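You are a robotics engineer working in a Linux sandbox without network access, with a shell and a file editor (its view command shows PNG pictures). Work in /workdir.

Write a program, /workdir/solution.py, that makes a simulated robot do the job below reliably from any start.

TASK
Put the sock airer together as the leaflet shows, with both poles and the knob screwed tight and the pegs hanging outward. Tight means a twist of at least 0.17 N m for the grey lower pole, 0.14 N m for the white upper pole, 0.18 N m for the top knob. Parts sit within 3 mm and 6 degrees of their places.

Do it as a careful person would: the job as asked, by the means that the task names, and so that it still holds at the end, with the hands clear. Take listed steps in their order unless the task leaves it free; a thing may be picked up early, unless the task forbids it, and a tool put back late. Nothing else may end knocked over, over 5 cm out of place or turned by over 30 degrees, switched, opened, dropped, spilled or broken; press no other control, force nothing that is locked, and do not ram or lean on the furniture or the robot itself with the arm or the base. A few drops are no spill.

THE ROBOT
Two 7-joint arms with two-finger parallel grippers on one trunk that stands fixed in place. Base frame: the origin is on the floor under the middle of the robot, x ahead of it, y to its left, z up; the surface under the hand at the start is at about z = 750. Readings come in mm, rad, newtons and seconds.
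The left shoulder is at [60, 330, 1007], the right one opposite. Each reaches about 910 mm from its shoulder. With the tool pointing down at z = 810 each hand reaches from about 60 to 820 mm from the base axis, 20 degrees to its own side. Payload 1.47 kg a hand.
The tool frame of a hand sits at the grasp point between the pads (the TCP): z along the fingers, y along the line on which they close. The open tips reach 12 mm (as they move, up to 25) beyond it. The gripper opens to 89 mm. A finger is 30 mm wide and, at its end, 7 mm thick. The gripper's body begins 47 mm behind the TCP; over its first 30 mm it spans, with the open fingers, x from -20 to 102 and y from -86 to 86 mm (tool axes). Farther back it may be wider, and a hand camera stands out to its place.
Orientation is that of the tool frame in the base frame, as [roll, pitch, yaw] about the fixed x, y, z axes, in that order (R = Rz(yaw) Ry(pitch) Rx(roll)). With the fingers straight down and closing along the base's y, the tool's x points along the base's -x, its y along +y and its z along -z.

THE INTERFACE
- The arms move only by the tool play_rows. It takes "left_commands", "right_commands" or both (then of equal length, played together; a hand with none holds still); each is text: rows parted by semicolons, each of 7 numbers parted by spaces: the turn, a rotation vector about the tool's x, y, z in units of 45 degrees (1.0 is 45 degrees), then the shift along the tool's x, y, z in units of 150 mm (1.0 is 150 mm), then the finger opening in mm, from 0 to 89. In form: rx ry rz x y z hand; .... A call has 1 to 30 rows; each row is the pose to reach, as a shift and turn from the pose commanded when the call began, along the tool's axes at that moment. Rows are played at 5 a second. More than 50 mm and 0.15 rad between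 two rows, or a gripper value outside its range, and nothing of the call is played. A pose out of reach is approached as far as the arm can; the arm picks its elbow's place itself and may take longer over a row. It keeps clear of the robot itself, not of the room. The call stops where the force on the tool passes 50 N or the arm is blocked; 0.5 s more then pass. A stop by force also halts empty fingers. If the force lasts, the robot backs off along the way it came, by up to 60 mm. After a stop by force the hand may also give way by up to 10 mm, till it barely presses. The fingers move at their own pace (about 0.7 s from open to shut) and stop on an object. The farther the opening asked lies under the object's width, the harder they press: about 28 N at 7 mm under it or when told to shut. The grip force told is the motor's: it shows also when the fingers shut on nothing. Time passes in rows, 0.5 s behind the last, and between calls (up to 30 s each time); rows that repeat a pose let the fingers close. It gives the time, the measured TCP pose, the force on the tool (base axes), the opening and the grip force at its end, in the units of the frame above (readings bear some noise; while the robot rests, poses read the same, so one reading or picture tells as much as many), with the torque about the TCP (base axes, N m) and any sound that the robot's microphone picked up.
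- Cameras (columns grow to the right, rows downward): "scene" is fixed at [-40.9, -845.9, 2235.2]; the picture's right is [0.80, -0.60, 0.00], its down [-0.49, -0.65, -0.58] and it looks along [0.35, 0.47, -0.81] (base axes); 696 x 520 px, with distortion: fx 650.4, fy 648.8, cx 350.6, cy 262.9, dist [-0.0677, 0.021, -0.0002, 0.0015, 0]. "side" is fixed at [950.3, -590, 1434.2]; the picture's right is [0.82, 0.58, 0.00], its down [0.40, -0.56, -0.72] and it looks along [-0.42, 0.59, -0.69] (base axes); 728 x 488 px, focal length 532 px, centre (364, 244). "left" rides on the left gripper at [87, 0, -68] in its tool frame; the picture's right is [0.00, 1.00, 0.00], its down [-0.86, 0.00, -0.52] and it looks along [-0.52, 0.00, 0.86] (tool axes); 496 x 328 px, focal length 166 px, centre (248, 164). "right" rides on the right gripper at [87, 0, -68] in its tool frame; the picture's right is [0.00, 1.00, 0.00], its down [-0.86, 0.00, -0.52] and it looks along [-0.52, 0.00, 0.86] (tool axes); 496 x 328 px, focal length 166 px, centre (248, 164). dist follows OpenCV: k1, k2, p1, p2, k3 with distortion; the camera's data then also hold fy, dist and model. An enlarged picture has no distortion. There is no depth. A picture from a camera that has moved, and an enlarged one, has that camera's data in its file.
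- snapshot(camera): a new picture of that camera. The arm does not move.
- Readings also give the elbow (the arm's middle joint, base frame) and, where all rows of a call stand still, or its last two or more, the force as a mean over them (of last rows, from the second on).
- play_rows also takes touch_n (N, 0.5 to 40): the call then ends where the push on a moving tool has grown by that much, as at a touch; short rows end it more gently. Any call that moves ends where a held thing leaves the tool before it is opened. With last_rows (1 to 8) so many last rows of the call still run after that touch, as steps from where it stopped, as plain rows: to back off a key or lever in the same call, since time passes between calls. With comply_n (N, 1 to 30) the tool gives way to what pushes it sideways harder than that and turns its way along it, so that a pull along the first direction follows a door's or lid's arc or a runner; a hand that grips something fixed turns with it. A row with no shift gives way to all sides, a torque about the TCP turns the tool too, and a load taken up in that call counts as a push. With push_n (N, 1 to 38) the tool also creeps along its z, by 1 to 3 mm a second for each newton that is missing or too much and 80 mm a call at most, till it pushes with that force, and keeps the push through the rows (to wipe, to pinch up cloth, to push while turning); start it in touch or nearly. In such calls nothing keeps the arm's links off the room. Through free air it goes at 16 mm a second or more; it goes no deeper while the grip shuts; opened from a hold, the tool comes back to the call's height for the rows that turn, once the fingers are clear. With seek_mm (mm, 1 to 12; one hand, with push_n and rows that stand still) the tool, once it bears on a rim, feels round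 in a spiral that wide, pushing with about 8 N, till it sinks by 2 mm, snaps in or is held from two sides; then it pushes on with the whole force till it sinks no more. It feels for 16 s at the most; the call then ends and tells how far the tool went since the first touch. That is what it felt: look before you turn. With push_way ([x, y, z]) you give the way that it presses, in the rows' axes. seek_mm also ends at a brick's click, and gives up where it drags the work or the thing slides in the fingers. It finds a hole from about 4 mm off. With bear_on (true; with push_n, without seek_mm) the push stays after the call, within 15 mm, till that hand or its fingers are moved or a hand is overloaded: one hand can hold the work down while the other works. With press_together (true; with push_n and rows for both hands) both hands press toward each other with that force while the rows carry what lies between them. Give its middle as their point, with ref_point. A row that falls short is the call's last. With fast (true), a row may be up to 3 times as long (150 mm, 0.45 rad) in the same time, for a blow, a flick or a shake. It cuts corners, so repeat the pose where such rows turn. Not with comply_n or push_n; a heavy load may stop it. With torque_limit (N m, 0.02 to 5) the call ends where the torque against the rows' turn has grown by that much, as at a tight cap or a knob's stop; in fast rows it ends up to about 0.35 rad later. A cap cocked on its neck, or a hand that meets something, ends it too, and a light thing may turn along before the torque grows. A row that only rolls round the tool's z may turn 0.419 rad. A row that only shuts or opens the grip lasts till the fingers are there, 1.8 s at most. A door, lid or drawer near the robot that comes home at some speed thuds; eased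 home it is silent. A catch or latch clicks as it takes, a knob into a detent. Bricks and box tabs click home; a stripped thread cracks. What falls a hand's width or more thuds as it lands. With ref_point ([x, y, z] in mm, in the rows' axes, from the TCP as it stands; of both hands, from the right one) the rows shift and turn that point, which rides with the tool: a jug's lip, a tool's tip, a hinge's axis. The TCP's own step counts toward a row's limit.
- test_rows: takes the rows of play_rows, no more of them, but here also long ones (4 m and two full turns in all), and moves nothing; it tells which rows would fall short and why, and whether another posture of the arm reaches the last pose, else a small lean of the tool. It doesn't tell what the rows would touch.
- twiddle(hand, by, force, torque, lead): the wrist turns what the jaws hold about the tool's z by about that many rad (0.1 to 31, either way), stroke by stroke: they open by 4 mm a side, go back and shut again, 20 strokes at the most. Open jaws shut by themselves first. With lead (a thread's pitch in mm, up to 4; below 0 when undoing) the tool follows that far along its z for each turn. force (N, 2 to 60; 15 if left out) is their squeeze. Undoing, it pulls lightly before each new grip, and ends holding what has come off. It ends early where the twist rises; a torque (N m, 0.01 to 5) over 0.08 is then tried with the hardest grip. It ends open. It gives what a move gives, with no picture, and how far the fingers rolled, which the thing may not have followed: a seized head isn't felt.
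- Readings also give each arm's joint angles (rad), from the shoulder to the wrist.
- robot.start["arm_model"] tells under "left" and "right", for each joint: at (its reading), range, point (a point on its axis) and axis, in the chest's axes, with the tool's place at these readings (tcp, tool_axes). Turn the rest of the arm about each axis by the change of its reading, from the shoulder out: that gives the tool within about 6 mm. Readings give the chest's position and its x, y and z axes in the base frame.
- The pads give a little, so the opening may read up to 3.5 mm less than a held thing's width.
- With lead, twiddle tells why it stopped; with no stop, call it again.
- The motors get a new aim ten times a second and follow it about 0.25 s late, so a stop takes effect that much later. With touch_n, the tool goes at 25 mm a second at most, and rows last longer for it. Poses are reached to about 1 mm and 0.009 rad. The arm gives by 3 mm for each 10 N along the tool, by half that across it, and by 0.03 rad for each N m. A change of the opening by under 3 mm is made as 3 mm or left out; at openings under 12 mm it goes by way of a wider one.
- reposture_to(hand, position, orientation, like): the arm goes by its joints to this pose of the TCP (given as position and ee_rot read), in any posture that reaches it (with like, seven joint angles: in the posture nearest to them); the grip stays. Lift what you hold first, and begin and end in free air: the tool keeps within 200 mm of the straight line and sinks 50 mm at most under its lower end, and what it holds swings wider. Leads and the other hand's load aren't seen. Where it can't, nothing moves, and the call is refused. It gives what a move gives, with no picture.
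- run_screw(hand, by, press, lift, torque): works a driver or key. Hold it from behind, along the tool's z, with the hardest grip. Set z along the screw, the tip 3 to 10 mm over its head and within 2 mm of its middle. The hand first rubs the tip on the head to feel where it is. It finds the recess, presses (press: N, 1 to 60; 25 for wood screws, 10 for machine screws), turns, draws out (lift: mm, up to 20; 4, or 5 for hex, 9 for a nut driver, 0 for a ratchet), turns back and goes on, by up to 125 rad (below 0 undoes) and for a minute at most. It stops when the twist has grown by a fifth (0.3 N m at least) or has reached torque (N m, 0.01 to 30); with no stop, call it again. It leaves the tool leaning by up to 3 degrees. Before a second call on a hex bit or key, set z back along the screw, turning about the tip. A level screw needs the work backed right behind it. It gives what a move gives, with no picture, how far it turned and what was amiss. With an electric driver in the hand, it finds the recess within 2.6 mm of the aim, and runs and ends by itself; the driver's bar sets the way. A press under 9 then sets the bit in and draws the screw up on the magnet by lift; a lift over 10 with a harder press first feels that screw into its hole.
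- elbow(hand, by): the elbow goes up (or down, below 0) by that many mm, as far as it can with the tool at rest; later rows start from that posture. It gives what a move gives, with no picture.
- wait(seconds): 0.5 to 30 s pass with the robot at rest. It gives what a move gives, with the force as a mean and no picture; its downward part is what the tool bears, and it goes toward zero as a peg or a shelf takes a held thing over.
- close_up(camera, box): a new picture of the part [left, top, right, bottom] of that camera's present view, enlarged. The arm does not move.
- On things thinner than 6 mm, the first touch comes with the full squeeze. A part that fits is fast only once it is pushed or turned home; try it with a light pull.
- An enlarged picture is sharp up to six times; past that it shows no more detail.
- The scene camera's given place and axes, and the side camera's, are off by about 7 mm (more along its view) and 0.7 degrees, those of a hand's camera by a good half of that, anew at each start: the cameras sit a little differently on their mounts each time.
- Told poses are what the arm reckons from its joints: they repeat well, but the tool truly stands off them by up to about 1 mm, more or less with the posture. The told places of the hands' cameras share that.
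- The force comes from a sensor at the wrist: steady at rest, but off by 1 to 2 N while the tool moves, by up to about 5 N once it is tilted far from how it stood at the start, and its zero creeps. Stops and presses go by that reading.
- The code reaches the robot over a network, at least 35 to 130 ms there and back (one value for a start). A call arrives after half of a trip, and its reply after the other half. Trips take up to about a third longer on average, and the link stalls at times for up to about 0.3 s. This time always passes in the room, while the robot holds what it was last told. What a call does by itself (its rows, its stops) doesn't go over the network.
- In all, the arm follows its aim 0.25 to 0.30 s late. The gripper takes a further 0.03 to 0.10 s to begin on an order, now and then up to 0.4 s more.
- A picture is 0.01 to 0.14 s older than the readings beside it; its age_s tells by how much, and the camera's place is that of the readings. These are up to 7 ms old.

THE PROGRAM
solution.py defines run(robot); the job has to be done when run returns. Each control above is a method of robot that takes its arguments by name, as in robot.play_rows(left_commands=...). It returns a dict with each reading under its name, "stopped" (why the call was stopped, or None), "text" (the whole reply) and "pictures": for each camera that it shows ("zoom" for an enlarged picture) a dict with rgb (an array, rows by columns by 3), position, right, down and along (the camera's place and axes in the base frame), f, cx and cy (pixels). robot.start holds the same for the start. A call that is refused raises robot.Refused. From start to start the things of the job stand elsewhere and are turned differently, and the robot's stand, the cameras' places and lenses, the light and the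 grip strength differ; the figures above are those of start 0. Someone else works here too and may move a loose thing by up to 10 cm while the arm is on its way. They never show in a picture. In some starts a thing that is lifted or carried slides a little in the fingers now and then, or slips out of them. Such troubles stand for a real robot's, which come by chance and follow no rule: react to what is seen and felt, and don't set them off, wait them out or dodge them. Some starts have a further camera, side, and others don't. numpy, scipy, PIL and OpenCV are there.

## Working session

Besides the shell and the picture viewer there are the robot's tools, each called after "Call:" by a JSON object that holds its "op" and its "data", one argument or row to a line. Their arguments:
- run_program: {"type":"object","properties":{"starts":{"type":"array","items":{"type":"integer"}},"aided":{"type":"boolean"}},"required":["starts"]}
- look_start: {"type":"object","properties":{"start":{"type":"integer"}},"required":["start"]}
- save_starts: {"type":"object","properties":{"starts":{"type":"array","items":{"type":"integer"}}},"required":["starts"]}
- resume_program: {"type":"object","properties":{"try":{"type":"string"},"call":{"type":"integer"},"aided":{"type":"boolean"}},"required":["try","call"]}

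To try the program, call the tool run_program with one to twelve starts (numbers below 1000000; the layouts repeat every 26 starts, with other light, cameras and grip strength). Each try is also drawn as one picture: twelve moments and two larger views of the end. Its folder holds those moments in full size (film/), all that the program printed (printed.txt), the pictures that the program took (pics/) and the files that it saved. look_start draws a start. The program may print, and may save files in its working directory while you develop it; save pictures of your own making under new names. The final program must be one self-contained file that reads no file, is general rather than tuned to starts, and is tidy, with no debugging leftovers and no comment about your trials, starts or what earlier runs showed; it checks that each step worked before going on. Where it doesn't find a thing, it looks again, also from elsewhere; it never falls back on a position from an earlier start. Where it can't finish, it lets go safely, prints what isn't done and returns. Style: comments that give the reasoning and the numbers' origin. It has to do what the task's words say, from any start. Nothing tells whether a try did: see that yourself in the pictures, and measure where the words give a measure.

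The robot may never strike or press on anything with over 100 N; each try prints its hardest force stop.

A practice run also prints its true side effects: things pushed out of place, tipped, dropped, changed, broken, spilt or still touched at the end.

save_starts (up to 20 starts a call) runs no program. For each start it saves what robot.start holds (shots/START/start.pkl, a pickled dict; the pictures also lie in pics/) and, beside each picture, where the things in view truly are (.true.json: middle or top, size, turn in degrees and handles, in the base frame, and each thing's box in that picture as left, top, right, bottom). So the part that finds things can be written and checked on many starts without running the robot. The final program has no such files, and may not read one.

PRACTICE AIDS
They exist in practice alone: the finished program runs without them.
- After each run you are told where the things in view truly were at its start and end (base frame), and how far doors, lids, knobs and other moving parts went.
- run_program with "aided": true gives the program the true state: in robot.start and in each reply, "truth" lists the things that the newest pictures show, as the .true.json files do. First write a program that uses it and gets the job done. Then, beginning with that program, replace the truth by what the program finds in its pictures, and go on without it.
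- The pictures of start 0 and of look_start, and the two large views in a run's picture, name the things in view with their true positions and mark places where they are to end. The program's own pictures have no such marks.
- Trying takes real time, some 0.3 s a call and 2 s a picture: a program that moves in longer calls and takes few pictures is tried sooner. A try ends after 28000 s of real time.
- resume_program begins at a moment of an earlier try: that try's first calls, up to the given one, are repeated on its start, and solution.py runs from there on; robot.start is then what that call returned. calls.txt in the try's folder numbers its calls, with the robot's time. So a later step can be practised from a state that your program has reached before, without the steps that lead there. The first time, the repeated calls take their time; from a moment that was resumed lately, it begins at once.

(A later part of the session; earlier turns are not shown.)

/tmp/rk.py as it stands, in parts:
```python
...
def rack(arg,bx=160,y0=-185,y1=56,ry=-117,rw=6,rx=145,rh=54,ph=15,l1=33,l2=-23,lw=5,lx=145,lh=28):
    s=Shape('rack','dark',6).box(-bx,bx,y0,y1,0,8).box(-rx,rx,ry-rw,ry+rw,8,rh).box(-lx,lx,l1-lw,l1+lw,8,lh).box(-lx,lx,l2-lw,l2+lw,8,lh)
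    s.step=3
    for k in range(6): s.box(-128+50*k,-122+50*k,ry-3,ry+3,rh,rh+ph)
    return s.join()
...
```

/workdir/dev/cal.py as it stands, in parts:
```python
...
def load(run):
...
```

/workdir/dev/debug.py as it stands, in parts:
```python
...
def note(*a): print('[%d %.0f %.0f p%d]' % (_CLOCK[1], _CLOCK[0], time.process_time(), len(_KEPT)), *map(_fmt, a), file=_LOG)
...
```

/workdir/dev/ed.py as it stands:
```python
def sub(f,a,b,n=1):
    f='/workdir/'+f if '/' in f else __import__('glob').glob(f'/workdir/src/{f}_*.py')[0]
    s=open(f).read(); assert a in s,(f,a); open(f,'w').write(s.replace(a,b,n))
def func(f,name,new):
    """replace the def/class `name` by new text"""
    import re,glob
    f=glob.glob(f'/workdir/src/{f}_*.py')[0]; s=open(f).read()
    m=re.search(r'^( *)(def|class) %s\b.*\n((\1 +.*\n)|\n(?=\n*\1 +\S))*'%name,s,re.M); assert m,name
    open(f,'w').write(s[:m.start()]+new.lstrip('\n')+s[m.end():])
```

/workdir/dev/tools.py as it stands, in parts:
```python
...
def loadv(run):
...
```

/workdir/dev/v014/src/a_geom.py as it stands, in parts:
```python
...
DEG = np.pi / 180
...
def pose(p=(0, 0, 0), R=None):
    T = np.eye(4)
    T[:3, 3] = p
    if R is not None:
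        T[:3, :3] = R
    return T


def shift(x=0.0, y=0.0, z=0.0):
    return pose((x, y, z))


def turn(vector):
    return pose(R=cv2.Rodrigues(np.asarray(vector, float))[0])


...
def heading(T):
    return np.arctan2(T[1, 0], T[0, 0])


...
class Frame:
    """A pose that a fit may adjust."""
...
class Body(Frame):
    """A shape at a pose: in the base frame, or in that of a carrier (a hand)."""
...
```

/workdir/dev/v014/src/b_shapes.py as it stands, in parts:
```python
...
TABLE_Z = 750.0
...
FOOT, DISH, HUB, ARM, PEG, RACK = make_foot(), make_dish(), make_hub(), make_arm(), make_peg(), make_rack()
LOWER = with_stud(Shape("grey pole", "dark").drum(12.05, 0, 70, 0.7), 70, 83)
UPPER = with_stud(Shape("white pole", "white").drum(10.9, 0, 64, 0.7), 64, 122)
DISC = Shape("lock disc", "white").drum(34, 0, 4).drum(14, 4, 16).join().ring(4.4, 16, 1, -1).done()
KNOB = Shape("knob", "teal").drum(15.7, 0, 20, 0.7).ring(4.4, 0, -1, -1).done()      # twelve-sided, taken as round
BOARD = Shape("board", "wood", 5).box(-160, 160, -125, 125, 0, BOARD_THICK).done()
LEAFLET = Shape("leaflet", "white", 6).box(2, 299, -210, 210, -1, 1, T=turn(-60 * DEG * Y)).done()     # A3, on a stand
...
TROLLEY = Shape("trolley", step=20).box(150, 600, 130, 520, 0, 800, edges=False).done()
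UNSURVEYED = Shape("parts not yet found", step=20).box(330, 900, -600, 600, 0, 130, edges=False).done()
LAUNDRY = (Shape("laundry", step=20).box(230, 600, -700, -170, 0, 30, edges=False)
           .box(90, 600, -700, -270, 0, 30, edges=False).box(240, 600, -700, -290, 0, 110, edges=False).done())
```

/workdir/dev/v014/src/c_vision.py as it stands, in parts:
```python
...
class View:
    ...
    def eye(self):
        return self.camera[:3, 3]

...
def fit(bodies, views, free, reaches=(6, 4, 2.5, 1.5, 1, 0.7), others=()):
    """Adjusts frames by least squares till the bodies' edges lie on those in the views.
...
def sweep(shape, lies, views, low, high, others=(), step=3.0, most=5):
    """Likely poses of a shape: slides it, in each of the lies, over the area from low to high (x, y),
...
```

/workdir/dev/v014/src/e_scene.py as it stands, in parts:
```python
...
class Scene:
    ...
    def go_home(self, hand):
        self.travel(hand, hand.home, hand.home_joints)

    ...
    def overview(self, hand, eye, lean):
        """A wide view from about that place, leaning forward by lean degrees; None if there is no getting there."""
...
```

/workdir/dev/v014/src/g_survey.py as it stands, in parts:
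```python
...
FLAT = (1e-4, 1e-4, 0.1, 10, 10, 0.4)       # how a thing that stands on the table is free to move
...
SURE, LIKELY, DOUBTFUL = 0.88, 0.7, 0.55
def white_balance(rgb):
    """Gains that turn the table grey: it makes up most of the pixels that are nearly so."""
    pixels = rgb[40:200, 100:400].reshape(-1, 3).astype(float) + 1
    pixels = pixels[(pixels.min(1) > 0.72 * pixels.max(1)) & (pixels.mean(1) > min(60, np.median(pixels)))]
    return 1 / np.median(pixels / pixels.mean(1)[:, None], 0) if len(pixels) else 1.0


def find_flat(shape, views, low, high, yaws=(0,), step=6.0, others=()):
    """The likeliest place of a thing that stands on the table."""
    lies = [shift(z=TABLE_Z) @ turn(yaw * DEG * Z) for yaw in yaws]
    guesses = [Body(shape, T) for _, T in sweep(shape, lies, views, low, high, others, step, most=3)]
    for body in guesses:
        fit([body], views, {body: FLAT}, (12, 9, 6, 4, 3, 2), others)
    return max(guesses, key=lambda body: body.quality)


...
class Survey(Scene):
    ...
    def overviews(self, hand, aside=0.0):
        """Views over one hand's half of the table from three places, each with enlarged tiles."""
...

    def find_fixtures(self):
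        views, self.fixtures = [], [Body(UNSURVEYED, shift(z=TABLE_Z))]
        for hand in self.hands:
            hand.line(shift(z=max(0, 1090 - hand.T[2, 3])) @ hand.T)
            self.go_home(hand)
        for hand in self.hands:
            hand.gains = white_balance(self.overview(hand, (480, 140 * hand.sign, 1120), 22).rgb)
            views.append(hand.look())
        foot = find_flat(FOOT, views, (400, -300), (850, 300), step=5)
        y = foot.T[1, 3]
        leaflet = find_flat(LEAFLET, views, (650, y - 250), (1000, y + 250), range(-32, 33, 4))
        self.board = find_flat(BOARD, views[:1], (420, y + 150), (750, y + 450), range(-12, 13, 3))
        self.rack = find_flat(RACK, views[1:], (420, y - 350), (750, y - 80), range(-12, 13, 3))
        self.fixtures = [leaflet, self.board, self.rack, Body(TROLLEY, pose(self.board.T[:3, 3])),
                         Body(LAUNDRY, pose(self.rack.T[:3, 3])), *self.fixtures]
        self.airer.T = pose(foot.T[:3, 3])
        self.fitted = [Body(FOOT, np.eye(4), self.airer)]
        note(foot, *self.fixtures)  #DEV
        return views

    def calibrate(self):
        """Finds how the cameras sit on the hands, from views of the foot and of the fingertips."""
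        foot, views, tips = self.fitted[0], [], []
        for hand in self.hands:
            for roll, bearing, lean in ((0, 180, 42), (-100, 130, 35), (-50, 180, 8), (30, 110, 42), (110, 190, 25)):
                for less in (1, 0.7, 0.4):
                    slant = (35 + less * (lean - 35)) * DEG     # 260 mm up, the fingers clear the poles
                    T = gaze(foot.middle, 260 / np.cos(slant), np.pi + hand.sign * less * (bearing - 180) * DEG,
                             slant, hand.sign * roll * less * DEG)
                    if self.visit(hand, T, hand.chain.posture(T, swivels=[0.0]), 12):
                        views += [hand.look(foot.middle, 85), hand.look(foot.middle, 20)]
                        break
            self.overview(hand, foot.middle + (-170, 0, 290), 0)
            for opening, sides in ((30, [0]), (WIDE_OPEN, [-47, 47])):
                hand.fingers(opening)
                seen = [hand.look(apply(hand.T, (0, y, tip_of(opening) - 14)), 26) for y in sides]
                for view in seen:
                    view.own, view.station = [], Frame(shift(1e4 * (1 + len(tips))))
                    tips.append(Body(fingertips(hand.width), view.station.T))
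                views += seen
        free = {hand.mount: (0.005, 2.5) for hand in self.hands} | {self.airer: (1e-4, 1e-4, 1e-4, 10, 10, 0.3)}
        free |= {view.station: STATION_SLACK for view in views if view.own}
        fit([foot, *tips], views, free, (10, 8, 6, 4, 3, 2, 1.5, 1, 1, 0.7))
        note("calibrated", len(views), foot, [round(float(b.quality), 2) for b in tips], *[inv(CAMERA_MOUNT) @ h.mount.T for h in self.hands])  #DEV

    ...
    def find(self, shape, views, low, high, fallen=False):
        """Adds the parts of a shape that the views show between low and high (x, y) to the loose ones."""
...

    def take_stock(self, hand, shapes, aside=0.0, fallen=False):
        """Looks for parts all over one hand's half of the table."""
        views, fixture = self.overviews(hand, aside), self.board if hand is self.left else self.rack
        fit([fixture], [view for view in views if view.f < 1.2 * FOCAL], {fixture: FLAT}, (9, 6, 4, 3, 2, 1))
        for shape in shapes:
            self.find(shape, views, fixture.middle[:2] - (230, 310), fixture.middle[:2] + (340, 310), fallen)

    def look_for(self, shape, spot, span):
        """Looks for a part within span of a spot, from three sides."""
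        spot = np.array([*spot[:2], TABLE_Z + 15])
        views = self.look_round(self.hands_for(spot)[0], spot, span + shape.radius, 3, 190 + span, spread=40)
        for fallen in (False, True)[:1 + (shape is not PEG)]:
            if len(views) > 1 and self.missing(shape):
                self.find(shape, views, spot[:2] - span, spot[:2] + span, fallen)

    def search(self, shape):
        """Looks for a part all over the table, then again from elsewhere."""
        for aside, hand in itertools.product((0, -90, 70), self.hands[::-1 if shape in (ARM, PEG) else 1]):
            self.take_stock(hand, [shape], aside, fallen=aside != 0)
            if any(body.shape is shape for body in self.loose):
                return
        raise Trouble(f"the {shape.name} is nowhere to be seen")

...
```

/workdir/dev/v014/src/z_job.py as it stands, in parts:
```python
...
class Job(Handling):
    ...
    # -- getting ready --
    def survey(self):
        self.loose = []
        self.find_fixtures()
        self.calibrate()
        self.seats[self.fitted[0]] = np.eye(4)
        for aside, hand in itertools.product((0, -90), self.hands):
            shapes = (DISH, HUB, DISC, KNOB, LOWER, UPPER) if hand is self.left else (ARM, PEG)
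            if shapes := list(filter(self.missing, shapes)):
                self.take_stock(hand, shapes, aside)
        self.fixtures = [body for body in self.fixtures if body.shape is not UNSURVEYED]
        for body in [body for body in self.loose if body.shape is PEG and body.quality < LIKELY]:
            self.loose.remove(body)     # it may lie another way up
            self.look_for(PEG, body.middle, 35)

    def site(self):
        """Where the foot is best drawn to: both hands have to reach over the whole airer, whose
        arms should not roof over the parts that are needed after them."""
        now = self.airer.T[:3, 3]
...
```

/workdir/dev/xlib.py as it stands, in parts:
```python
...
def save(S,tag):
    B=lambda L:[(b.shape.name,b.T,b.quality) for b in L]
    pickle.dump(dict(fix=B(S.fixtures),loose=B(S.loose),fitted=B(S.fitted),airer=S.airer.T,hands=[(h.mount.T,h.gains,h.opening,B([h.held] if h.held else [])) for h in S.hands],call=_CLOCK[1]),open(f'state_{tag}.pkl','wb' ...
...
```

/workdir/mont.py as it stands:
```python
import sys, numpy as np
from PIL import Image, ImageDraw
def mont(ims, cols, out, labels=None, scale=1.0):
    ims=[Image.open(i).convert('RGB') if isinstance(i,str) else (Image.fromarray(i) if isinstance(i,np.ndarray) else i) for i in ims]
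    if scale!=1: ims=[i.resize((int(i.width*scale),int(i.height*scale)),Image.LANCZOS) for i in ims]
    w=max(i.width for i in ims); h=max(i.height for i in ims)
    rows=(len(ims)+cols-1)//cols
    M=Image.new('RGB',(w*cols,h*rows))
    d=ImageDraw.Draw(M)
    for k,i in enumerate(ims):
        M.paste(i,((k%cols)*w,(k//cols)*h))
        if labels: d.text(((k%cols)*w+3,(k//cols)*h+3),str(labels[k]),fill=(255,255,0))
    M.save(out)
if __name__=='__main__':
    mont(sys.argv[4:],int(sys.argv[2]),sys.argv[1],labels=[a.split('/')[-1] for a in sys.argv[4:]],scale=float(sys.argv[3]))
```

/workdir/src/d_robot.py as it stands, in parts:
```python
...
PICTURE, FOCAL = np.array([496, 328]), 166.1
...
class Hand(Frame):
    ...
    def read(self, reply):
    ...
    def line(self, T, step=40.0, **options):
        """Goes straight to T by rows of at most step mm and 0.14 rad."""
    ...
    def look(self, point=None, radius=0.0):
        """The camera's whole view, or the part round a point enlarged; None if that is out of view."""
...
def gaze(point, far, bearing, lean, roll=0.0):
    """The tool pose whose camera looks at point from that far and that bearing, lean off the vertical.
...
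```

View /workdir/start0/pics/000_side.png

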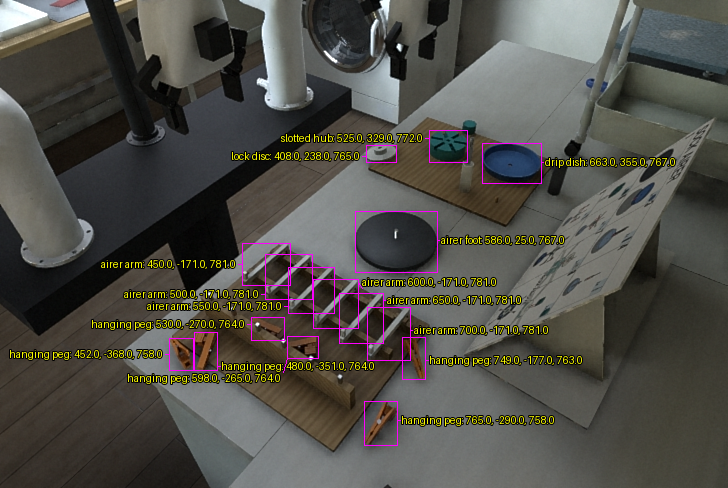

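```bash
cd /workdir; cat > /tmp/e1.py <<'EOF'
exec(open('/workdir/dev/ed.py').read())
sub('g','''# 260 mm up, the fingers clear the poles
                    T = gaze(foot.middle, 260 /''','''# 280 mm up, the fingers clear the poles
                    T = gaze(foot.middle, 280 /''')
func('g','find_flat','''
def find_flat(shape, views, low, high, yaws=(0,), step=6.0, known=()):
    """The likeliest place of a thing that stands on the table: between low and high (x, y), or near a known one."""
    def best(starts, reaches):
        return max((Body(shape, T) for T in starts), key=lambda body: fit([body], views, {body: FLAT}, reaches))

    lies = [shift(z=TABLE_Z) @ turn(yaw * DEG * Z) for yaw in yaws]
    rough = best([*known, *(T for _, T in sweep(shape, lies, views, low, high, (), step, most=3))], (12, 9, 6, 4, 3, 2))
    return best([pose(6 * way) @ rough.T for way in (0 * X, X, -X, Y, -Y)], (4, 3, 2, 1.5))     # a shadow's edge may have caught it
''')
sub('g','''        y = foot.T[1, 3]
        leaflet = find_flat(LEAFLET, views, (650, y - 250), (1000, y + 250), range(-32, 33, 4))
        self.board = find_flat(BOARD, views[:1], (420, y + 150), (750, y + 450), range(-12, 13, 3))
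        self.rack = find_flat(RACK, views[1:], (420, y - 350), (750, y - 80), range(-12, 13, 3))
        self.fixtures = [leaflet, self.board, self.rack, Body(TROLLEY, pose(self.board.T[:3, 3])),
                         Body(LAUNDRY, pose(self.rack.T[:3, 3])), *self.fixtures]
''','''        y = foot.T[1, 3]
        leaflet = find_flat(LEAFLET, views, (650, y - 250), (1000, y + 250), range(-32, 33, 4))
        self.board, self.rack = Body(BOARD, shift(580, y + 300, TABLE_Z)), Body(RACK, shift(580, y - 215, TABLE_Z))
        self.fixtures = [leaflet, self.board, self.rack, Body(TROLLEY, np.eye(4)), Body(LAUNDRY, np.eye(4)), *self.fixtures]
        for hand, view in zip(self.hands, views):
            self.find_tray(hand, [view])
''')
sub('g','''    def find_fixtures(self):
''','''    def find_tray(self, hand, views):
        """Finds the board or the rack, whichever is on that hand's side, and by it what is to be kept clear of there."""
        tray, beyond = self.fixtures[1 + (hand is self.right)::2][:2]
        y = tray.T[1, 3]
        tray.T = find_flat(tray.shape, views, (420, y - 160), (750, y + 160), range(-12, 13, 3), known=[tray.T]).T
        beyond.T = pose(tray.T[:3, 3])
        return tray

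    def find_fixtures(self):
''')
func('g','take_stock','''
    def take_stock(self, hand, shapes, aside=0.0, fallen=False):
        """Looks for parts all over one hand's half of the table."""
        views = self.overviews(hand, aside)
        middle = self.find_tray(hand, [view for view in views if view.f < 1.2 * FOCAL]).middle[:2] if views else None
        for shape in shapes * bool(views):
            self.find(shape, views, middle - (230, 310), middle + (340, 310), fallen)
''')
EOF
python /tmp/e1.py; grep -n "^def \|^class \|    def " src/a_geom.py src/c_vision.py; sed -n '/^def sweep/,/^def carve/p' src/c_vision.py | head -80; python - <<'EOF'
import pickle,glob,numpy as np
for d in sorted(glob.glob('/workdir/runs/014_start*')):
    st=pickle.load(open(d+'/state_survey.pkl','rb'))
    print(d[-3:],[(n,T[:2,3].round().tolist(),round(float(np.degrees(np.arctan2(T[1,0],T[0,0]))),1)) for n,T,q in st['fix'][:3]], st['airer'][:2,3].round())
EOF
```

```text
src/a_geom.py:19:def pose(p=(0, 0, 0), R=None):
src/a_geom.py:27:def shift(x=0.0, y=0.0, z=0.0):
src/a_geom.py:31:def turn(vector):
src/a_geom.py:35:def turn_of(T):
src/a_geom.py:39:def inv(T):
src/a_geom.py:43:def apply(T, points):
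src/a_geom.py:47:def norm(v):
src/a_geom.py:51:def unit(v):
src/a_geom.py:55:def dot(a, b):
src/a_geom.py:59:def cross(a, b):
src/a_geom.py:64:def angle(a, b):
src/a_geom.py:68:def wrap(a, period=2 * np.pi):
src/a_geom.py:72:def heading(T):
src/a_geom.py:76:def frame_zy(p, z, y):
src/a_geom.py:83:def swing(a, b):
src/a_geom.py:88:def about(point, T):
src/a_geom.py:93:def between(A, B, share):
src/a_geom.py:99:def apart(A, B):
src/a_geom.py:104:def close(A, B, far, turned):
src/a_geom.py:108:def ramp(v, low, high):
src/a_geom.py:112:def circle(n):
src/a_geom.py:120:class Shape:
src/a_geom.py:121:    def __init__(self, name, tint=None, step=2.0):
src/a_geom.py:127:    def edge(self, points, tangent, face1, face2, rounding=0.0):
src/a_geom.py:133:    def line(self, a, b, face1, face2, rounding=0.0):
src/a_geom.py:139:    def ring(self, radius, z, up, out=1, rounding=0.0):
src/a_geom.py:144:    def prism(self, outline, low, high, T=np.eye(4), rounding=0.0, edges=True):
src/a_geom.py:158:    def box(self, x0, x1, y0, y1, z0, z1, **more):
src/a_geom.py:162:    def tube(self, radius, z0, z1, rounding=0.0):
src/a_geom.py:166:    def drum(self, radius, z0, z1, rounding=0.0):
src/a_geom.py:170:    def join(self):
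src/a_geom.py:179:    def done(self):
src/a_geom.py:191:    def wire(self):
src/a_geom.py:200:    def distance(self, points):
src/a_geom.py:207:    def entry(self, eye, points, until=1.0, grow=0.0):
src/a_geom.py:217:    def crosses(self, eye, points, until=1.0, grow=0.0):
src/a_geom.py:220:    def outline(self, eye):
src/a_geom.py:250:class Frame:
src/a_geom.py:253:    def __init__(self, T):
src/a_geom.py:257:class Body(Frame):
src/a_geom.py:260:    def __init__(self, shape, T, carrier=None):
src/a_geom.py:266:    def world(self):
src/a_geom.py:270:    def middle(self):
src/a_geom.py:274:    def corners(self):
src/a_geom.py:278:    def lowest(self):
src/a_geom.py:281:    def ride_on(self, carrier):
src/a_geom.py:284:    def distance(self, points, far=40.0):
src/a_geom.py:291:    def gap(self, other, far=40.0):
src/a_geom.py:296:    def entry(self, eye, points, grow=1.0):
src/a_geom.py:305:    def hides(self, eye, points, grow=1.0):
src/c_vision.py:7:def tint_of(rgb, tint):
src/c_vision.py:23:class View:
src/c_vision.py:26:    def __init__(self, picture, station, mount, gains=1.0, own=()):
src/c_vision.py:36:    def camera(self):
src/c_vision.py:40:    def eye(self):
src/c_vision.py:43:    def project(self, points):
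src/c_vision.py:47:    def inside(self, pixels, border=2):
src/c_vision.py:50:    def ray(self, pixels):
src/c_vision.py:54:    def on_level(self, pixels, z):
src/c_vision.py:58:    def cover(self, bodies, grow=0):
src/c_vision.py:68:    def mask(self, tint, others):
src/c_vision.py:78:    def hidden(self, points, others=()):
src/c_vision.py:84:    def behind(self, points, others):
src/c_vision.py:92:def sample(image, pixels):
src/c_vision.py:98:def lattice(low, high, step):
src/c_vision.py:102:def best_views(views, points):
src/c_vision.py:111:def find_edges(body, view, reach, others):
src/c_vision.py:152:def fit(bodies, views, free, reaches=(6, 4, 2.5, 1.5, 1, 0.7), others=()):
src/c_vision.py:203:def sweep(shape, lies, views, low, high, others=(), step=3.0, most=5):
src/c_vision.py:229:def carve(shape, views, middle, span, others, most=10):
src/c_vision.py:256:    def score(places, turns):
src/c_vision.py:279:def find_tinted(shape, views, low, high, others, most):
def sweep(shape, lies, views, low, high, others=(), step=3.0, most=5):
    """Likely poses of a shape: slides it, in each of the lies, over the area from low to high (x, y),
    and ranks the places by how much the tint falls across its silhouette."""
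    grid = np.stack(np.meshgrid(*[np.arange(-8, 9) * step] * 2, [0.0]), -1).reshape(-1, 1, 3)
    places, found = [np.arange(a + 8 * step, b + 8 * step, 17 * step) for a, b in zip(low, high)], []
    for x, y in itertools.product(*places):
        near = grid + (x, y, TABLE_Z + 15)
        if shape.tint in ("teal", "blue") and max(sample(v.tint(shape.tint), v.project(near)).max() for v in views) < 0.5:
            continue
        for lie in lies:
            T, total, count = shift(x, y) @ lie, 0.0, 0.0
            for view in views:
                points, _, outs, outer, shown = shape.outline(apply(inv(T), view.eye))
                some = np.flatnonzero(outer & shown)
                some = some[np.linspace(0, len(some) - 1, 36).astype(int)]
                inner, beyond = (view.project(grid + apply(T, points[some] + k * step * outs[some])) for k in (-1, 1))
                tint, clear = view.tint(shape.tint), view.clear(tuple(others))
                valid = sample(clear, beyond) * sample(clear, inner) * view.inside(beyond)
                total += (ramp(sample(tint, inner) - sample(tint, beyond), 0.02, 0.2) * valid).mean(1)
                count += valid.mean(1)
            score = total / (count + 0.3)
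            found.append((score.max(), pose(grid[score.argmax(), 0]) @ T))
    found.sort(key=lambda f: -f[0])
    return found[:most]


def carve(shape, views, middle, span, others, most=10):
104 [('leaflet', [814.0, 81.0], -1.9), ('board', [575.0, 305.0], -0.1), ('rack', [575.0, -172.0], -0.1)] [586.  25.]
105 [('leaflet', [823.0, -12.0], -2.6), ('board', [575.0, 255.0], 0.2), ('rack', [580.0, -188.0], -4.8)] [678.   2.]
106 [('leaflet', [850.0, -7.0], -0.2), ('board', [633.0, 149.0], -3.2), ('rack', [616.0, -321.0], 1.2)] [ 676. -104.]
107 [('leaflet', [814.0, 55.0], -15.0), ('board', [576.0, 205.0], -0.0), ('rack', [568.0, -273.0], -0.1)] [647. -78.]
108 [('leaflet', [786.0, -57.0], -4.6), ('board', [565.0, 228.0], -0.8), ('rack', [574.0, -271.0], -0.0)] [615. -80.]
109 [('leaflet', [812.0, -37.0], -3.8), ('board', [574.0, 206.0], 0.2), ('rack', [569.0, -251.0], 2.8)] [655. -62.]
110 [('leaflet', [827.0, -265.0], -10.7), ('board', [625.0, 205.0], -0.1), ('rack', [625.0, -271.0], 0.0)] [709. -50.]
111 [('leaflet', [848.0, 75.0], -3.1), ('board', [626.0, 355.0], -0.0), ('rack', [625.0, -121.0], -0.0)] [724. 111.]
112 [('leaflet', [810.0, 133.0], -1.8), ('board', [559.0, 343.0], 0.1), ('rack', [443.0, -127.0], -1.2)] [653.  82.]
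113 [('leaflet', [810.0, -104.0], 3.7), ('board', [565.0, 135.0], -3.0), ('rack', [567.0, -320.0], 0.1)] [ 652. -148.]
114 [('leaflet', [758.0, -16.0], 3.7), ('board', [507.0, 268.0], 1.6), ('rack', [528.0, -229.0], -0.1)] [556.   0.]
115 [('leaflet', [827.0, -26.0], -0.5), ('board', [576.0, 255.0], -0.1), ('rack', [576.0, -221.0], 0.0)] [638. -13.]
```

```bash
cd /workdir; cat > /tmp/e2.py <<'EOF'
exec(open('/workdir/dev/ed.py').read())
func('g','find_tray','''
    def find_fixtures(self, views):
        """Finds the leaflet behind the foot, the board on its left and the rack on its right, in wide views."""
        y = self.airer.T[1, 3]
        left, right = ([view for view in views if view.mount is hand.mount and view.f < 1.2 * FOCAL] for hand in self.hands)
        leaflet = find_flat(LEAFLET, left[:2] + right[:2], (650, y - 250), (1000, y + 250), range(-32, 33, 4))
        self.board = find_flat(BOARD, left, (420, y + 150), (750, y + 450), range(-12, 13, 3))
        self.rack = find_flat(RACK, right, (420, y - 350), (750, y - 80), range(-12, 13, 3))
        note(leaflet, self.board, self.rack)  #DEV
        return [leaflet, self.board, self.rack, Body(TROLLEY, pose(self.board.T[:3, 3])), Body(LAUNDRY, pose(self.rack.T[:3, 3]))]
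''')
s=open('/workdir/src/g_survey.py').read()
i=s.index('    def find_fixtures(self):'); j=s.index('    def calibrate')
s=s[:i]+'''    def first_look(self):
        """Finds the foot, and roughly the fixtures, in one view of each hand; gives the views."""
        views, self.fixtures = [], [Body(UNSURVEYED, shift(z=TABLE_Z))]
        for hand in self.hands:
            hand.line(shift(z=max(0, 1090 - hand.T[2, 3])) @ hand.T)
            self.go_home(hand)
        for hand in self.hands:
            hand.gains = white_balance(self.overview(hand, (480, 140 * hand.sign, 1120), 22).rgb)
            views.append(hand.look())
        self.airer.T = pose(find_flat(FOOT, views, (400, -300), (850, 300), step=5).T[:3, 3])
        self.fitted = [Body(FOOT, np.eye(4), self.airer)]
        self.fixtures += self.find_fixtures(views)
        return views

'''+s[j:]
open('/workdir/src/g_survey.py','w').write(s)
func('g','take_stock','''
    def take_stock(self, hand, shapes, views, fallen=False):
        """Looks for parts in the overviews of one hand's half of the table."""
        middle = (self.board if hand is self.left else self.rack).middle[:2]
        for shape in shapes if views else ():
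            self.find(shape, views, middle - (230, 310), middle + (340, 310), fallen)
''')
sub('g','self.take_stock(hand, [shape], aside, fallen=aside != 0)','self.take_stock(hand, [shape], self.overviews(hand, aside), fallen=aside != 0)')
sub('g',', step=6.0, known=()):',', step=6.0):')
sub('g',': between low and high (x, y), or near a known one.',', between low and high (x, y).')
sub('g','[*known, *(T for _, T in sweep(shape, lies, views, low, high, (), step, most=3))]','[T for _, T in sweep(shape, lies, views, low, high, (), step, most=3)]')
func('z','survey','''
    def survey(self):
        self.loose = []
        first = self.first_look()
        self.calibrate()
        self.seats[self.fitted[0]] = np.eye(4)
        views = {hand: self.overviews(hand) for hand in self.hands}
        self.fixtures[1:] = self.find_fixtures(sum(views.values(), first))
        for hand, shapes in zip(self.hands, ((DISH, HUB, DISC, KNOB, LOWER, UPPER), (ARM, PEG))):
            self.take_stock(hand, shapes, views[hand])
            if shapes := list(filter(self.missing, shapes)):
                self.take_stock(hand, shapes, self.overviews(hand, -90))
        self.fixtures = [body for body in self.fixtures if body.shape is not UNSURVEYED]
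        for body in [body for body in self.loose if body.shape is PEG and body.quality < LIKELY]:
            self.loose.remove(body)     # it may lie another way up
            self.look_for(PEG, body.middle, 35)
''')
EOF
python /tmp/e2.py; cat dev/tools.py; cat dev/debug.py; sed -n 152,200p src/c_vision.py
```

```text
import os; os.environ["OPENBLAS_NUM_THREADS"]="1"
import sys,glob,pickle,time,os,json
sys.path.insert(0,'/workdir')
import mont
for _f in sorted(glob.glob('/workdir/src/[a-y]_*.py')): exec(compile(open(_f).read(),_f,'exec'))
np.set_printoptions(precision=2,suppress=True,linewidth=170)
NOM=pose((86.6,0,-67.5),np.array([[0,1,0],[-.8555,0,-.5178],[-.5178,0,.8555]]).T)
NOM[:3,:3]=Rotation.from_matrix(NOM[:3,:3]).as_matrix()
def told(pic): return pose(pic['position'],Rotation.from_matrix(np.column_stack([pic['right'],pic['down'],pic['along']])).as_matrix())
def draw(view,bodies,others=(),k=1,crop=False,gamma=.8):
    im=(255*(view.rgb/255)**gamma).astype('uint8')
    im=cv2.resize(im,None,fx=k,fy=k,interpolation=cv2.INTER_CUBIC); allp=[]
    for b in bodies:
        r=find_edges(b,view,.7,[*bodies,*others])
        if r is None: continue
        pts,lever,off,w,outer=r
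        for p,o,ww,l in zip((view.project(pts)+.5)*k-.5,off,w,norm(lever)):
            ok=ww>.05 and abs(o)<.8+.3*l
            cv2.circle(im,(int(p[0]*16),int(p[1]*16)),12 if k>1 else 6,(0,255,0) if ok else (255,0,255),-1,cv2.LINE_AA,4); allp.append(p)
    if crop and allp:
        a=np.maximum(0,np.min(allp,0)-15).astype(int); b=(np.max(allp,0)+15).astype(int); im=im[a[1]:b[1],a[0]:b[0]]
    return im
def fit_shape(make,par,groups,iters=6,sig=None,reach0=2.5):
    """groups: list of (bodies, views, free, others). Schur-marginalised GN on shape params"""
    par=dict(par); keys=list(par); p0=np.array([par[k] for k in keys])
    for it in range(iters):
        reach=max(.7,reach0*.65**it)
        H=np.diag([1/(sig or {}).get(k,1.5)**2 for k in keys]); g=-H@(np.array([par[k] for k in keys])-p0); cache={}; res=[]
        for bodies,views,free,others in groups:
            for b in bodies:
                if hasattr(b,'arg'):
                    if b.arg not in cache: cache[b.arg]=[make(b.arg,**par)]+[make(b.arg,**{**par,k:par[k]+1e-3}) for k in keys]
                    b.shape=cache[b.arg][0]
            for f in free:
                if not hasattr(f,'T00'): f.T00=f.T.copy()
            slots={f:slice(6*i,6*i+6) for i,f in enumerate(free)}; n=6*len(free); m=len(keys)
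            prior=np.concatenate([np.repeat(s,6//len(s)) for s in free.values()]+[[]])**-2.
            drift=np.concatenate([np.r_[turn_of(inv(f.T00)@f.T),(inv(f.T00)@f.T)[:3,3]] for f in free]+[[]])
            A=np.diag(np.r_[prior,np.zeros(m)]); bb=np.r_[-prior*drift,np.zeros(m)]
            for body in bodies:
                for view in getattr(body,'views',views):
                    r=find_edges(body,view,reach,others)
                    if r is None: continue
                    pts,lever,off,w,outer=r; pm=norm(lever); res+=list((off/pm)[w>.3])
                    w=w/(1+(off/(.3+.3*reach*pm))**2)**2/((.4*pm)**2+.5)
                    J=np.zeros((len(off),n+m))
                    for frame,W,sign in ((body,body.world,1),(view.station,view.station.T,-1),(view.mount,view.camera,-1),(body.carrier,body.carrier and body.carrier.T,1)):
                        if frame in slots: J[:,slots[frame]]+=sign*np.hstack([cross(pts-W[:3,3],lever)@W[:3,:3],lever@W[:3,:3]])
                    if hasattr(body,'arg'):
                        eye=apply(inv(body.world),view.eye)
                        for j,sh in enumerate(cache[body.arg][1:]):
                            sh.crosses=lambda e,p,until=1:np.zeros(len(p),bool)
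                            P=sh.outline(eye)[0]
                            if len(P)==len(body.shown) and np.median(norm(apply(body.world,P[body.shown])-pts))<.01: J[:,n+j]=np.clip(dot(apply(body.world,P[body.shown])-pts,lever)/1e-3,-5*pm,5*pm)
                    A+=J.T@(J*w[:,None]); bb+=J.T@(w*off)
            Ai=np.linalg.inv(A[:n,:n]) if n else np.zeros((0,0))
            H+=A[n:,n:]-A[n:,:n]@Ai@A[:n,n:]; g+=bb[n:]-A[n:,:n]@Ai@bb[:n]
            bodies[0]._sol=(Ai,A[:n,n:],bb[:n],slots)
        d=np.linalg.solve(H,g)
        for k,v in zip(keys,d): par[k]+=v
        for bodies,*_ in groups:
            Ai,B,b1,slots=bodies[0]._sol; st=Ai@(b1-B@d)
            for f,s in slots.items(): f.T=f.T@pose(st[s][3:])@turn(st[s][:3])
    print('med res %.3f'%np.median(np.abs(res)),', '.join('%s=%.2f(%.2f)'%(k,par[k],s) for k,s in zip(keys,np.sqrt(np.diag(np.linalg.inv(H))))))
    return par
def load6(s):
    P=pickle.load(open(f'/workdir/runs/006_start{s}/data.pkl','rb')); M={k:Frame(T) for k,T in pickle.load(open('/workdir/dev/mounts6.pkl','rb'))[s].items()}
    st={}; G={}
    for d in P['data']:
        if d['side'] not in G:
            px=d['pic']['rgb'][40:200,100:400].reshape(-1,3).astype(float); px=px[(px.min(1)>.72*px.max(1))&(px.mean(1)>60)]; c=np.median(px/px.mean(1)[:,None],0); G[d['side']]=1/c
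        k=(d['side'],tuple(d['p']))
        if k not in st: st[k]=Frame(between(told(d['pic'])@inv(NOM),pose(d['p'],d['R']),.5))
        d['mk']=lambda d=d,k=k:View(d['pic'],st[k],M[d['side']],G[d['side']],[Body(gripper(round(d['w']),False),np.eye(4),st[k])])
    P['G']=G
    return P

import inspect
defs=lambda f:{k:float(v.default) for k,v in inspect.signature(f).parameters.items() if k!='arg'}
SHAPES={s.name:s for s in (FOOT,DISH,HUB,ARM,PEG,RACK,LOWER,UPPER,DISC,KNOB,BOARD,LEAFLET,TROLLEY,LAUNDRY)}
def loadv(run):
    out=[]; st={}; M={}
    with open((run if run[0]=='/' else f'/workdir/runs/{run}')+'/views.pkl','rb') as f:
        while True:
            try: d=pickle.load(f)
            except Exception: break
            def mk(d=d):
                s=st.setdefault((d['sid'],d['station'][:3,3].round(-1).tobytes()),Frame(d['station'])); v=View({**d['pic'],'rgb':cv2.imdecode(d['jpg'],1)},s,M.setdefault((d['side'],d['mount'].tobytes()),Frame(d['mount'])),d['gains'],[Body(gripper(round(d['w']),False),np.eye(4),s)])
                v.state=[Body(SHAPES[n],T) for n,T,q in d['state'] if n in SHAPES]; v.other=Body(gripper(round(d['other'][1])),d['other'][0]); v.d=d; return v
            out.append(mk)
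    return out

def camera_of(picture):
    axes = Rotation.from_matrix(np.column_stack([picture[key] for key in ("right", "down", "along")]))
    return pose(picture["position"], axes.as_matrix())
import sys, time, pickle, os
np.set_printoptions(precision=2, suppress=True, linewidth=200)
_LOG = open('log.txt', 'w', buffering=1); _T0 = time.time(); _CLOCK = [0, 0]; _KEPT = []
def _fmt(a):
    if isinstance(a, (float, np.floating)): return '%.2f' % a
    if isinstance(a, np.ndarray) and a.shape == (4, 4): return 'T(%s %s)' % (a[:3, 3], (turn_of(a) / DEG).round(1))
    if isinstance(a, Body): return '<%s %s tilt%.1f yaw%.1f q%.2f>' % (a.shape.name, a.world[:3, 3].round(1), angle(a.world[:3, 2], Z) / DEG, heading(a.world) / DEG, a.quality)
    return str(a)
def note(*a): print('[%d %.0f %.0f p%d]' % (_CLOCK[1], _CLOCK[0], time.process_time(), len(_KEPT)), *map(_fmt, a), file=_LOG)
def trace(hand, control, arguments, reply):
    _CLOCK[0] = reply['clock']; _CLOCK[1] += 1
    text = [l for l in reply['text'].split('\n') if l.strip() and not l.startswith(('left_', 'right_', 'chest', 'clock', 'truth', 'hardest', 'stops so')) and 'joints allow' not in l]
    text = [l.split('; the commanded')[0] for l in text]
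    opts = {k: v for k, v in arguments.items() if k not in ('hand', 'position', 'orientation', 'like', 'left_commands', 'right_commands')}
    note('   .', hand.side[0], control[:4], opts or '', hand.T[:3, 3], 'e', (hand.T - hand.aim)[:3, 3].round(1), 'F', hand.force, 'M', hand.torque, 'w', hand.width, reply[hand.side + '_grip_force'], 'q', hand.q.round(1), *text)
def keep(hand, picture, view):
    _CLOCK[1] += 1; view.number = len(_KEPT)
    _KEPT.append(1)
    S = globals().get('_SCENE')
    state = [(b.shape.name, b.world, b.quality) for b in (S.bodies + [h.held for h in S.hands if h.held])] if S else []
    with open('views.pkl', 'ab') as f:
        pickle.dump(dict(side=hand.side, jpg=cv2.imencode('.jpg', picture['rgb'], [cv2.IMWRITE_JPEG_QUALITY, 97, cv2.IMWRITE_JPEG_SAMPLING_FACTOR, cv2.IMWRITE_JPEG_SAMPLING_FACTOR_444])[1], pic={k: v for k, v in picture.items() if k != 'rgb'}, station=view.station.T, sid=id(view.station),
                         mount=hand.mount.T, gains=hand.gains, w=hand.width, other=(hand.other.T, hand.other.width), state=state, call=_CLOCK[1]), f)
SH={s.name:s for s in (FOOT,DISH,HUB,ARM,PEG,RACK,LOWER,UPPER,DISC,KNOB,BOARD,LEAFLET,TROLLEY,LAUNDRY)}
def checkpoint(S,tag):
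    B=lambda L:[(b.shape.name,b.T,b.quality) for b in L]
    pickle.dump(dict(fix=B(S.fixtures),loose=B(S.loose),fitted=B(S.fitted),seats=[S.seats[b] for b in S.fitted],airer=S.airer.T,hands=[(h.mount.T,h.gains,h.opening) for h in S.hands],call=_CLOCK[1],clock=_CLOCK[0],at=[h.T for h in S.hands]),open(f'state_{tag}.pkl','wb')); note('=== SAVED',tag)
def restore(S,robot):
    import glob
    for path in sorted(glob.glob('/workdir/runs/*/state_*.pkl'))[::-1]:
        d=pickle.load(open(path,'rb'))
        if 'at' in d and all(apart(h.T,T)[0]<1.5 for h,T in zip(S.hands,d['at'])) and abs(d['clock']-robot.start['clock'])<40: break
    else: raise Exception('no state')
    set_state(S,d); note('RESTORED',path); return path
def set_state(S,d):
    def B(L,c=None):
        out=[Body(SH[n],T,c) for n,T,q in L]
        for b,l in zip(out,L): b.quality=l[2]
        return out
    S.fixtures,S.loose,S.fitted,S.airer.T=B(d['fix']),B(d['loose']),B(d['fitted'],S.airer),d['airer']; _CLOCK[1]=d['call']; S.board,S.rack=S.fixtures[1:3]
    for b,T in zip(S.fitted,d['seats']): S.seats[b]=min([np.eye(4)]+[s for st in STEPS if st.shape is b.shape for s in st.seats],key=lambda s:apart(s,T)[0])
    for h,(m,g,o) in zip(S.hands,d['hands']): h.mount.T,h.gains,h.opening=m,g,o
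def fit(bodies, views, free, reaches=(6, 4, 2.5, 1.5, 1, 0.7), others=()):
    """Adjusts frames by least squares till the bodies' edges lie on those in the views.

    free maps each frame to how far off it may be: (rad, mm), or six values for its own axes.
    Each body's quality becomes the share of its visible edges that were found in their place;
    that share of them all is given back. Stations may disagree by 2 mm, so unless some of them
    are free, all are let drift in the last rounds.
    """
    stations = {view.station: view.station.T for view in views}
    adrift = stations if len(stations) > 1 and not stations.keys() & free else {}
    free = free | dict.fromkeys(adrift, STATION_SLACK)
    slots = {frame: slice(6 * i, 6 * i + 6) for i, frame in enumerate(free)}
    began = {frame: inv(frame.T) for frame in free}
    prior = np.concatenate([np.repeat(s, 6 // len(s)) for s in free.values()] + [[]]) ** -2.0
    for reach in (*reaches, None):
        drift = np.concatenate([np.r_[turn_of(began[f] @ f.T), (began[f] @ f.T)[:3, 3]] for f in free] + [[]])
        A, b = np.diag(prior), -prior * drift
        for body in bodies:
            hits, seen = 0.0, 0.0
            for view in views:
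                found = find_edges(body, view, reach or 0.7, {*bodies, *others})
                if found is None:
                    continue
                points, lever, off, weight, outer = found
                per_mm = norm(lever)
                hits += np.sum(np.where(outer, 1, 0.4) * (weight > 0.05) * (np.abs(off) < 0.8 + 0.3 * per_mm))
                seen += np.sum(np.where(outer, 1, 0.4))
                if reach is None:
                    continue
                # Neighbouring points share their errors, so each counts as good to 0.4 mm only.
                weight = weight / (1 + np.square(off / (0.3 + 0.3 * reach * per_mm))) ** 2
                weight /= np.square(0.4 * per_mm) + 0.5
                J = np.zeros((len(off), len(b)))
                for frame, W, sign in ((body, body.world, 1), (view.station, view.station.T, -1),
                                       (view.mount, view.camera, -1),
                                       (body.carrier, body.carrier and body.carrier.T, 1)):
                    if frame in slots and (reach < 2 or frame not in adrift):
                        R = W[:3, :3]
                        J[:, slots[frame]] += sign * np.hstack([cross(points - W[:3, 3], lever) @ R, lever @ R])
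                A += J.T @ (J * weight[:, None])
                b += J.T @ (weight * off)
            body.quality, body.seen = hits / (seen + 5), seen
        if reach is not None and free:
            step = np.linalg.solve(A, b)
            for frame, slot in slots.items():
                frame.T = frame.T @ pose(step[slot][3:]) @ turn(step[slot][:3])
    for station, told in adrift.items():
        station.T = told
    return sum(body.quality * body.seen for body in bodies) / (sum(body.seen for body in bodies) + 1e-6)
```

```bash
cd /workdir; cat > /tmp/fx2.py <<'EOF'
exec(open('/workdir/dev/tools.py').read())
import re,glob
note=lambda *a:None
for d in sorted(glob.glob('runs/%s_start*'%sys.argv[1])):
    run=d[5:]; V=loadv(run); L=open(f'{d}/log.txt').read().split('=== SAVED survey')[0].split('\n')
    P=lambda l:int(re.search(r' p(\d+)\]',l)[1])
    p0=P([l for l in L if 'calibrated' in l][0])
    st=pickle.load(open(f'{d}/state_survey.pkl','rb')); t=time.time()
    class S: pass
    S.airer=Frame(st['airer']); S.hands=[]; views=[]; first=[V[1](),V[3]()]
    for side,f in zip(('left','right'),first):
        vs=[v for v in (V[i]() for i in range(p0,p0+18)) if v.f<200 and v.d['side']==side][:3]
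        assert f.d['side']==side
        class H: mount=vs[0].mount
        f.mount=H.mount; S.hands.append(H); views+=vs
    for v in first+views: v.own.append(v.other)
    l,b,r,*_=Survey.find_fixtures(S,first+views)
    print(run[9:],'rack',r.T[:2,3].round(),'%.1f q%.2f'%(heading(r.T)/DEG,r.quality),'board',(b.T-r.T)[:2,3].round(),'%.1f q%.2f'%(heading(b.T)/DEG,b.quality),'leaflet',(l.T-r.T)[:2,3].round(),'%.1f q%.2f'%(heading(l.T)/DEG,l.quality),'%.0fs'%(time.time()-t),flush=True)
EOF
python /tmp/fx2.py 012 > /tmp/o1 2>&1 & python /tmp/fx2.py 014 > /tmp/o2 2>&1; wait; cat /tmp/o1 /tmp/o2
```

```text
26 rack [ 576. -171.] -0.1 q0.88 board [  0. 476.] 0.0 q0.87 leaflet [241. 259.] -2.1 q0.85 7s
27 rack [ 581. -188.] -4.9 q0.83 board [ -4. 443.] 0.1 q0.81 leaflet [235. 167.] -2.0 q0.97 6s
28 rack [ 616. -321.] 1.2 q0.87 board [ 18. 471.] -3.2 q0.76 leaflet [228. 310.] 2.6 q0.95 7s
29 rack [ 567. -273.] -0.1 q0.86 board [  8. 478.] 0.1 q0.92 leaflet [251. 327.] -14.4 q0.99 9s
30 rack [ 574. -271.] 0.0 q0.90 board [ -9. 498.] -0.7 q0.96 leaflet [219. 210.] -4.0 q0.99 8s
31 rack [ 569. -253.] 2.7 q0.89 board [  6. 457.] -0.1 q0.80 leaflet [240. 210.] -3.6 q0.97 7s
32 rack [ 624. -273.] -0.2 q0.79 board [  1. 478.] -0.0 q0.96 leaflet [240. 220.] -12.4 q0.85 6s
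33 rack [ 624. -122.] -0.1 q0.87 board [  1. 475.] -0.1 q0.74 leaflet [223. 192.] -1.9 q0.92 7s
34 rack [ 578. -131.] -1.7 q0.89 board [-19. 473.] 0.0 q0.82 leaflet [235. 264.] -1.9 q0.95 7s
35 rack [ 575. -320.] -0.0 q0.83 board [-10. 455.] -3.2 q0.86 leaflet [229. 216.] 1.4 q0.85 7s
36 rack [ 528. -229.] -0.1 q0.82 board [-21. 497.] 1.4 q0.80 leaflet [229. 212.] 2.9 q0.99 9s
37 rack [ 575. -222.] -0.0 q0.88 board [  0. 477.] -0.1 q0.79 leaflet [237. 202.] -4.4 q0.99 7s
104 rack [ 575. -172.] -0.1 q0.88 board [  0. 476.] -0.1 q0.93 leaflet [237. 257.] -2.0 q0.97 8s
105 rack [ 580. -188.] -4.8 q0.83 board [ -5. 443.] 0.2 q0.83 leaflet [236. 168.] -1.7 q0.97 7s
106 rack [ 616. -322.] 1.2 q0.83 board [ 16. 471.] -3.1 q0.75 leaflet [226. 310.] 2.3 q0.96 6s
107 rack [ 568. -273.] -0.2 q0.86 board [  8. 478.] -0.0 q0.87 leaflet [251. 327.] -14.6 q0.99 11s
108 rack [ 574. -271.] -0.0 q0.90 board [ -9. 499.] -0.7 q0.97 leaflet [218. 210.] -4.1 q0.99 7s
109 rack [ 569. -251.] 2.8 q0.90 board [  5. 457.] -0.1 q0.77 leaflet [240. 211.] -3.5 q0.97 6s
110 rack [ 625. -271.] 0.0 q0.88 board [  1. 476.] -0.1 q0.97 leaflet [240. 217.] -12.0 q0.80 6s
111 rack [ 625. -121.] -0.0 q0.90 board [  1. 476.] -0.0 q0.71 leaflet [224. 192.] -1.4 q0.95 7s
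112 rack [ 579. -130.] -1.6 q0.89 board [-20. 473.] 0.2 q0.85 leaflet [235. 265.] -1.5 q0.95 6s
113 rack [ 577. -319.] -0.1 q0.68 board [-12. 454.] -3.0 q0.83 leaflet [231. 214.] 1.6 q0.78 7s
114 rack [ 528. -229.] -0.1 q0.85 board [-21. 497.] 1.6 q0.81 leaflet [229. 213.] 3.0 q0.99 10s
115 rack [ 576. -221.] 0.0 q0.88 board [  0. 477.] -0.1 q0.79 leaflet [237. 202.] -4.4 q0.95 8s
```

```bash
cd /workdir; python - <<'EOF'
import pickle,glob,numpy as np,json
from PIL import Image,ImageDraw
R={0:(575,-171),1:(580,-188),2:(616,-321),3:(568,-273),4:(574,-271),5:(569,-252),6:(625,-271),7:(625,-121),8:(579,-130),9:(576,-320),10:(528,-229),11:(576,-221)}
im=Image.new('RGB',(900,700),'white'); D=ImageDraw.Draw(im); P=lambda x,y:(400+x,250-y)
def box(x0,x1,y0,y1,c): D.rectangle([P(x0,y1),P(x1,y0)],outline=c)
box(-160,160,-184,66,'brown'); box(-145,145,-125,-113,'brown'); box(230,600,-700,-170,'gray'); box(90,600,-700,-270,'gray'); box(240,600,-700,-290,'gray'); box(-200,600,-240,400,'black')
names={}
for n,r in R.items():
    T={}
    for f in glob.glob(f'/workdir/shots/{52+n}/pics/*.true.json'):
        j=json.load(open(f)); j=j if isinstance(j,list) else j.get('things',j)
        for t in j: T[(t['name'],tuple(t['centre']))]=t
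    for (name,c),t in T.items():
        x,y=c[0]-r[0],c[1]-r[1]; names[name]=1
        if 'peg' in name: D.ellipse([P(x-4,y+4),P(x+4,y-4)],fill='orange'); D.text(P(x+5,y+5),str(n),fill='black')
        elif 'arm' not in name: D.text(P(x,y),name[:6]+str(n),fill='blue')
im.save('/workdir/pics/a.png'); print(names)
EOF
```

```text
{'airer foot': 1, 'drip dish': 1, 'slotted hub': 1, 'lock disc': 1, 'airer arm': 1, 'hanging peg': 1}
```

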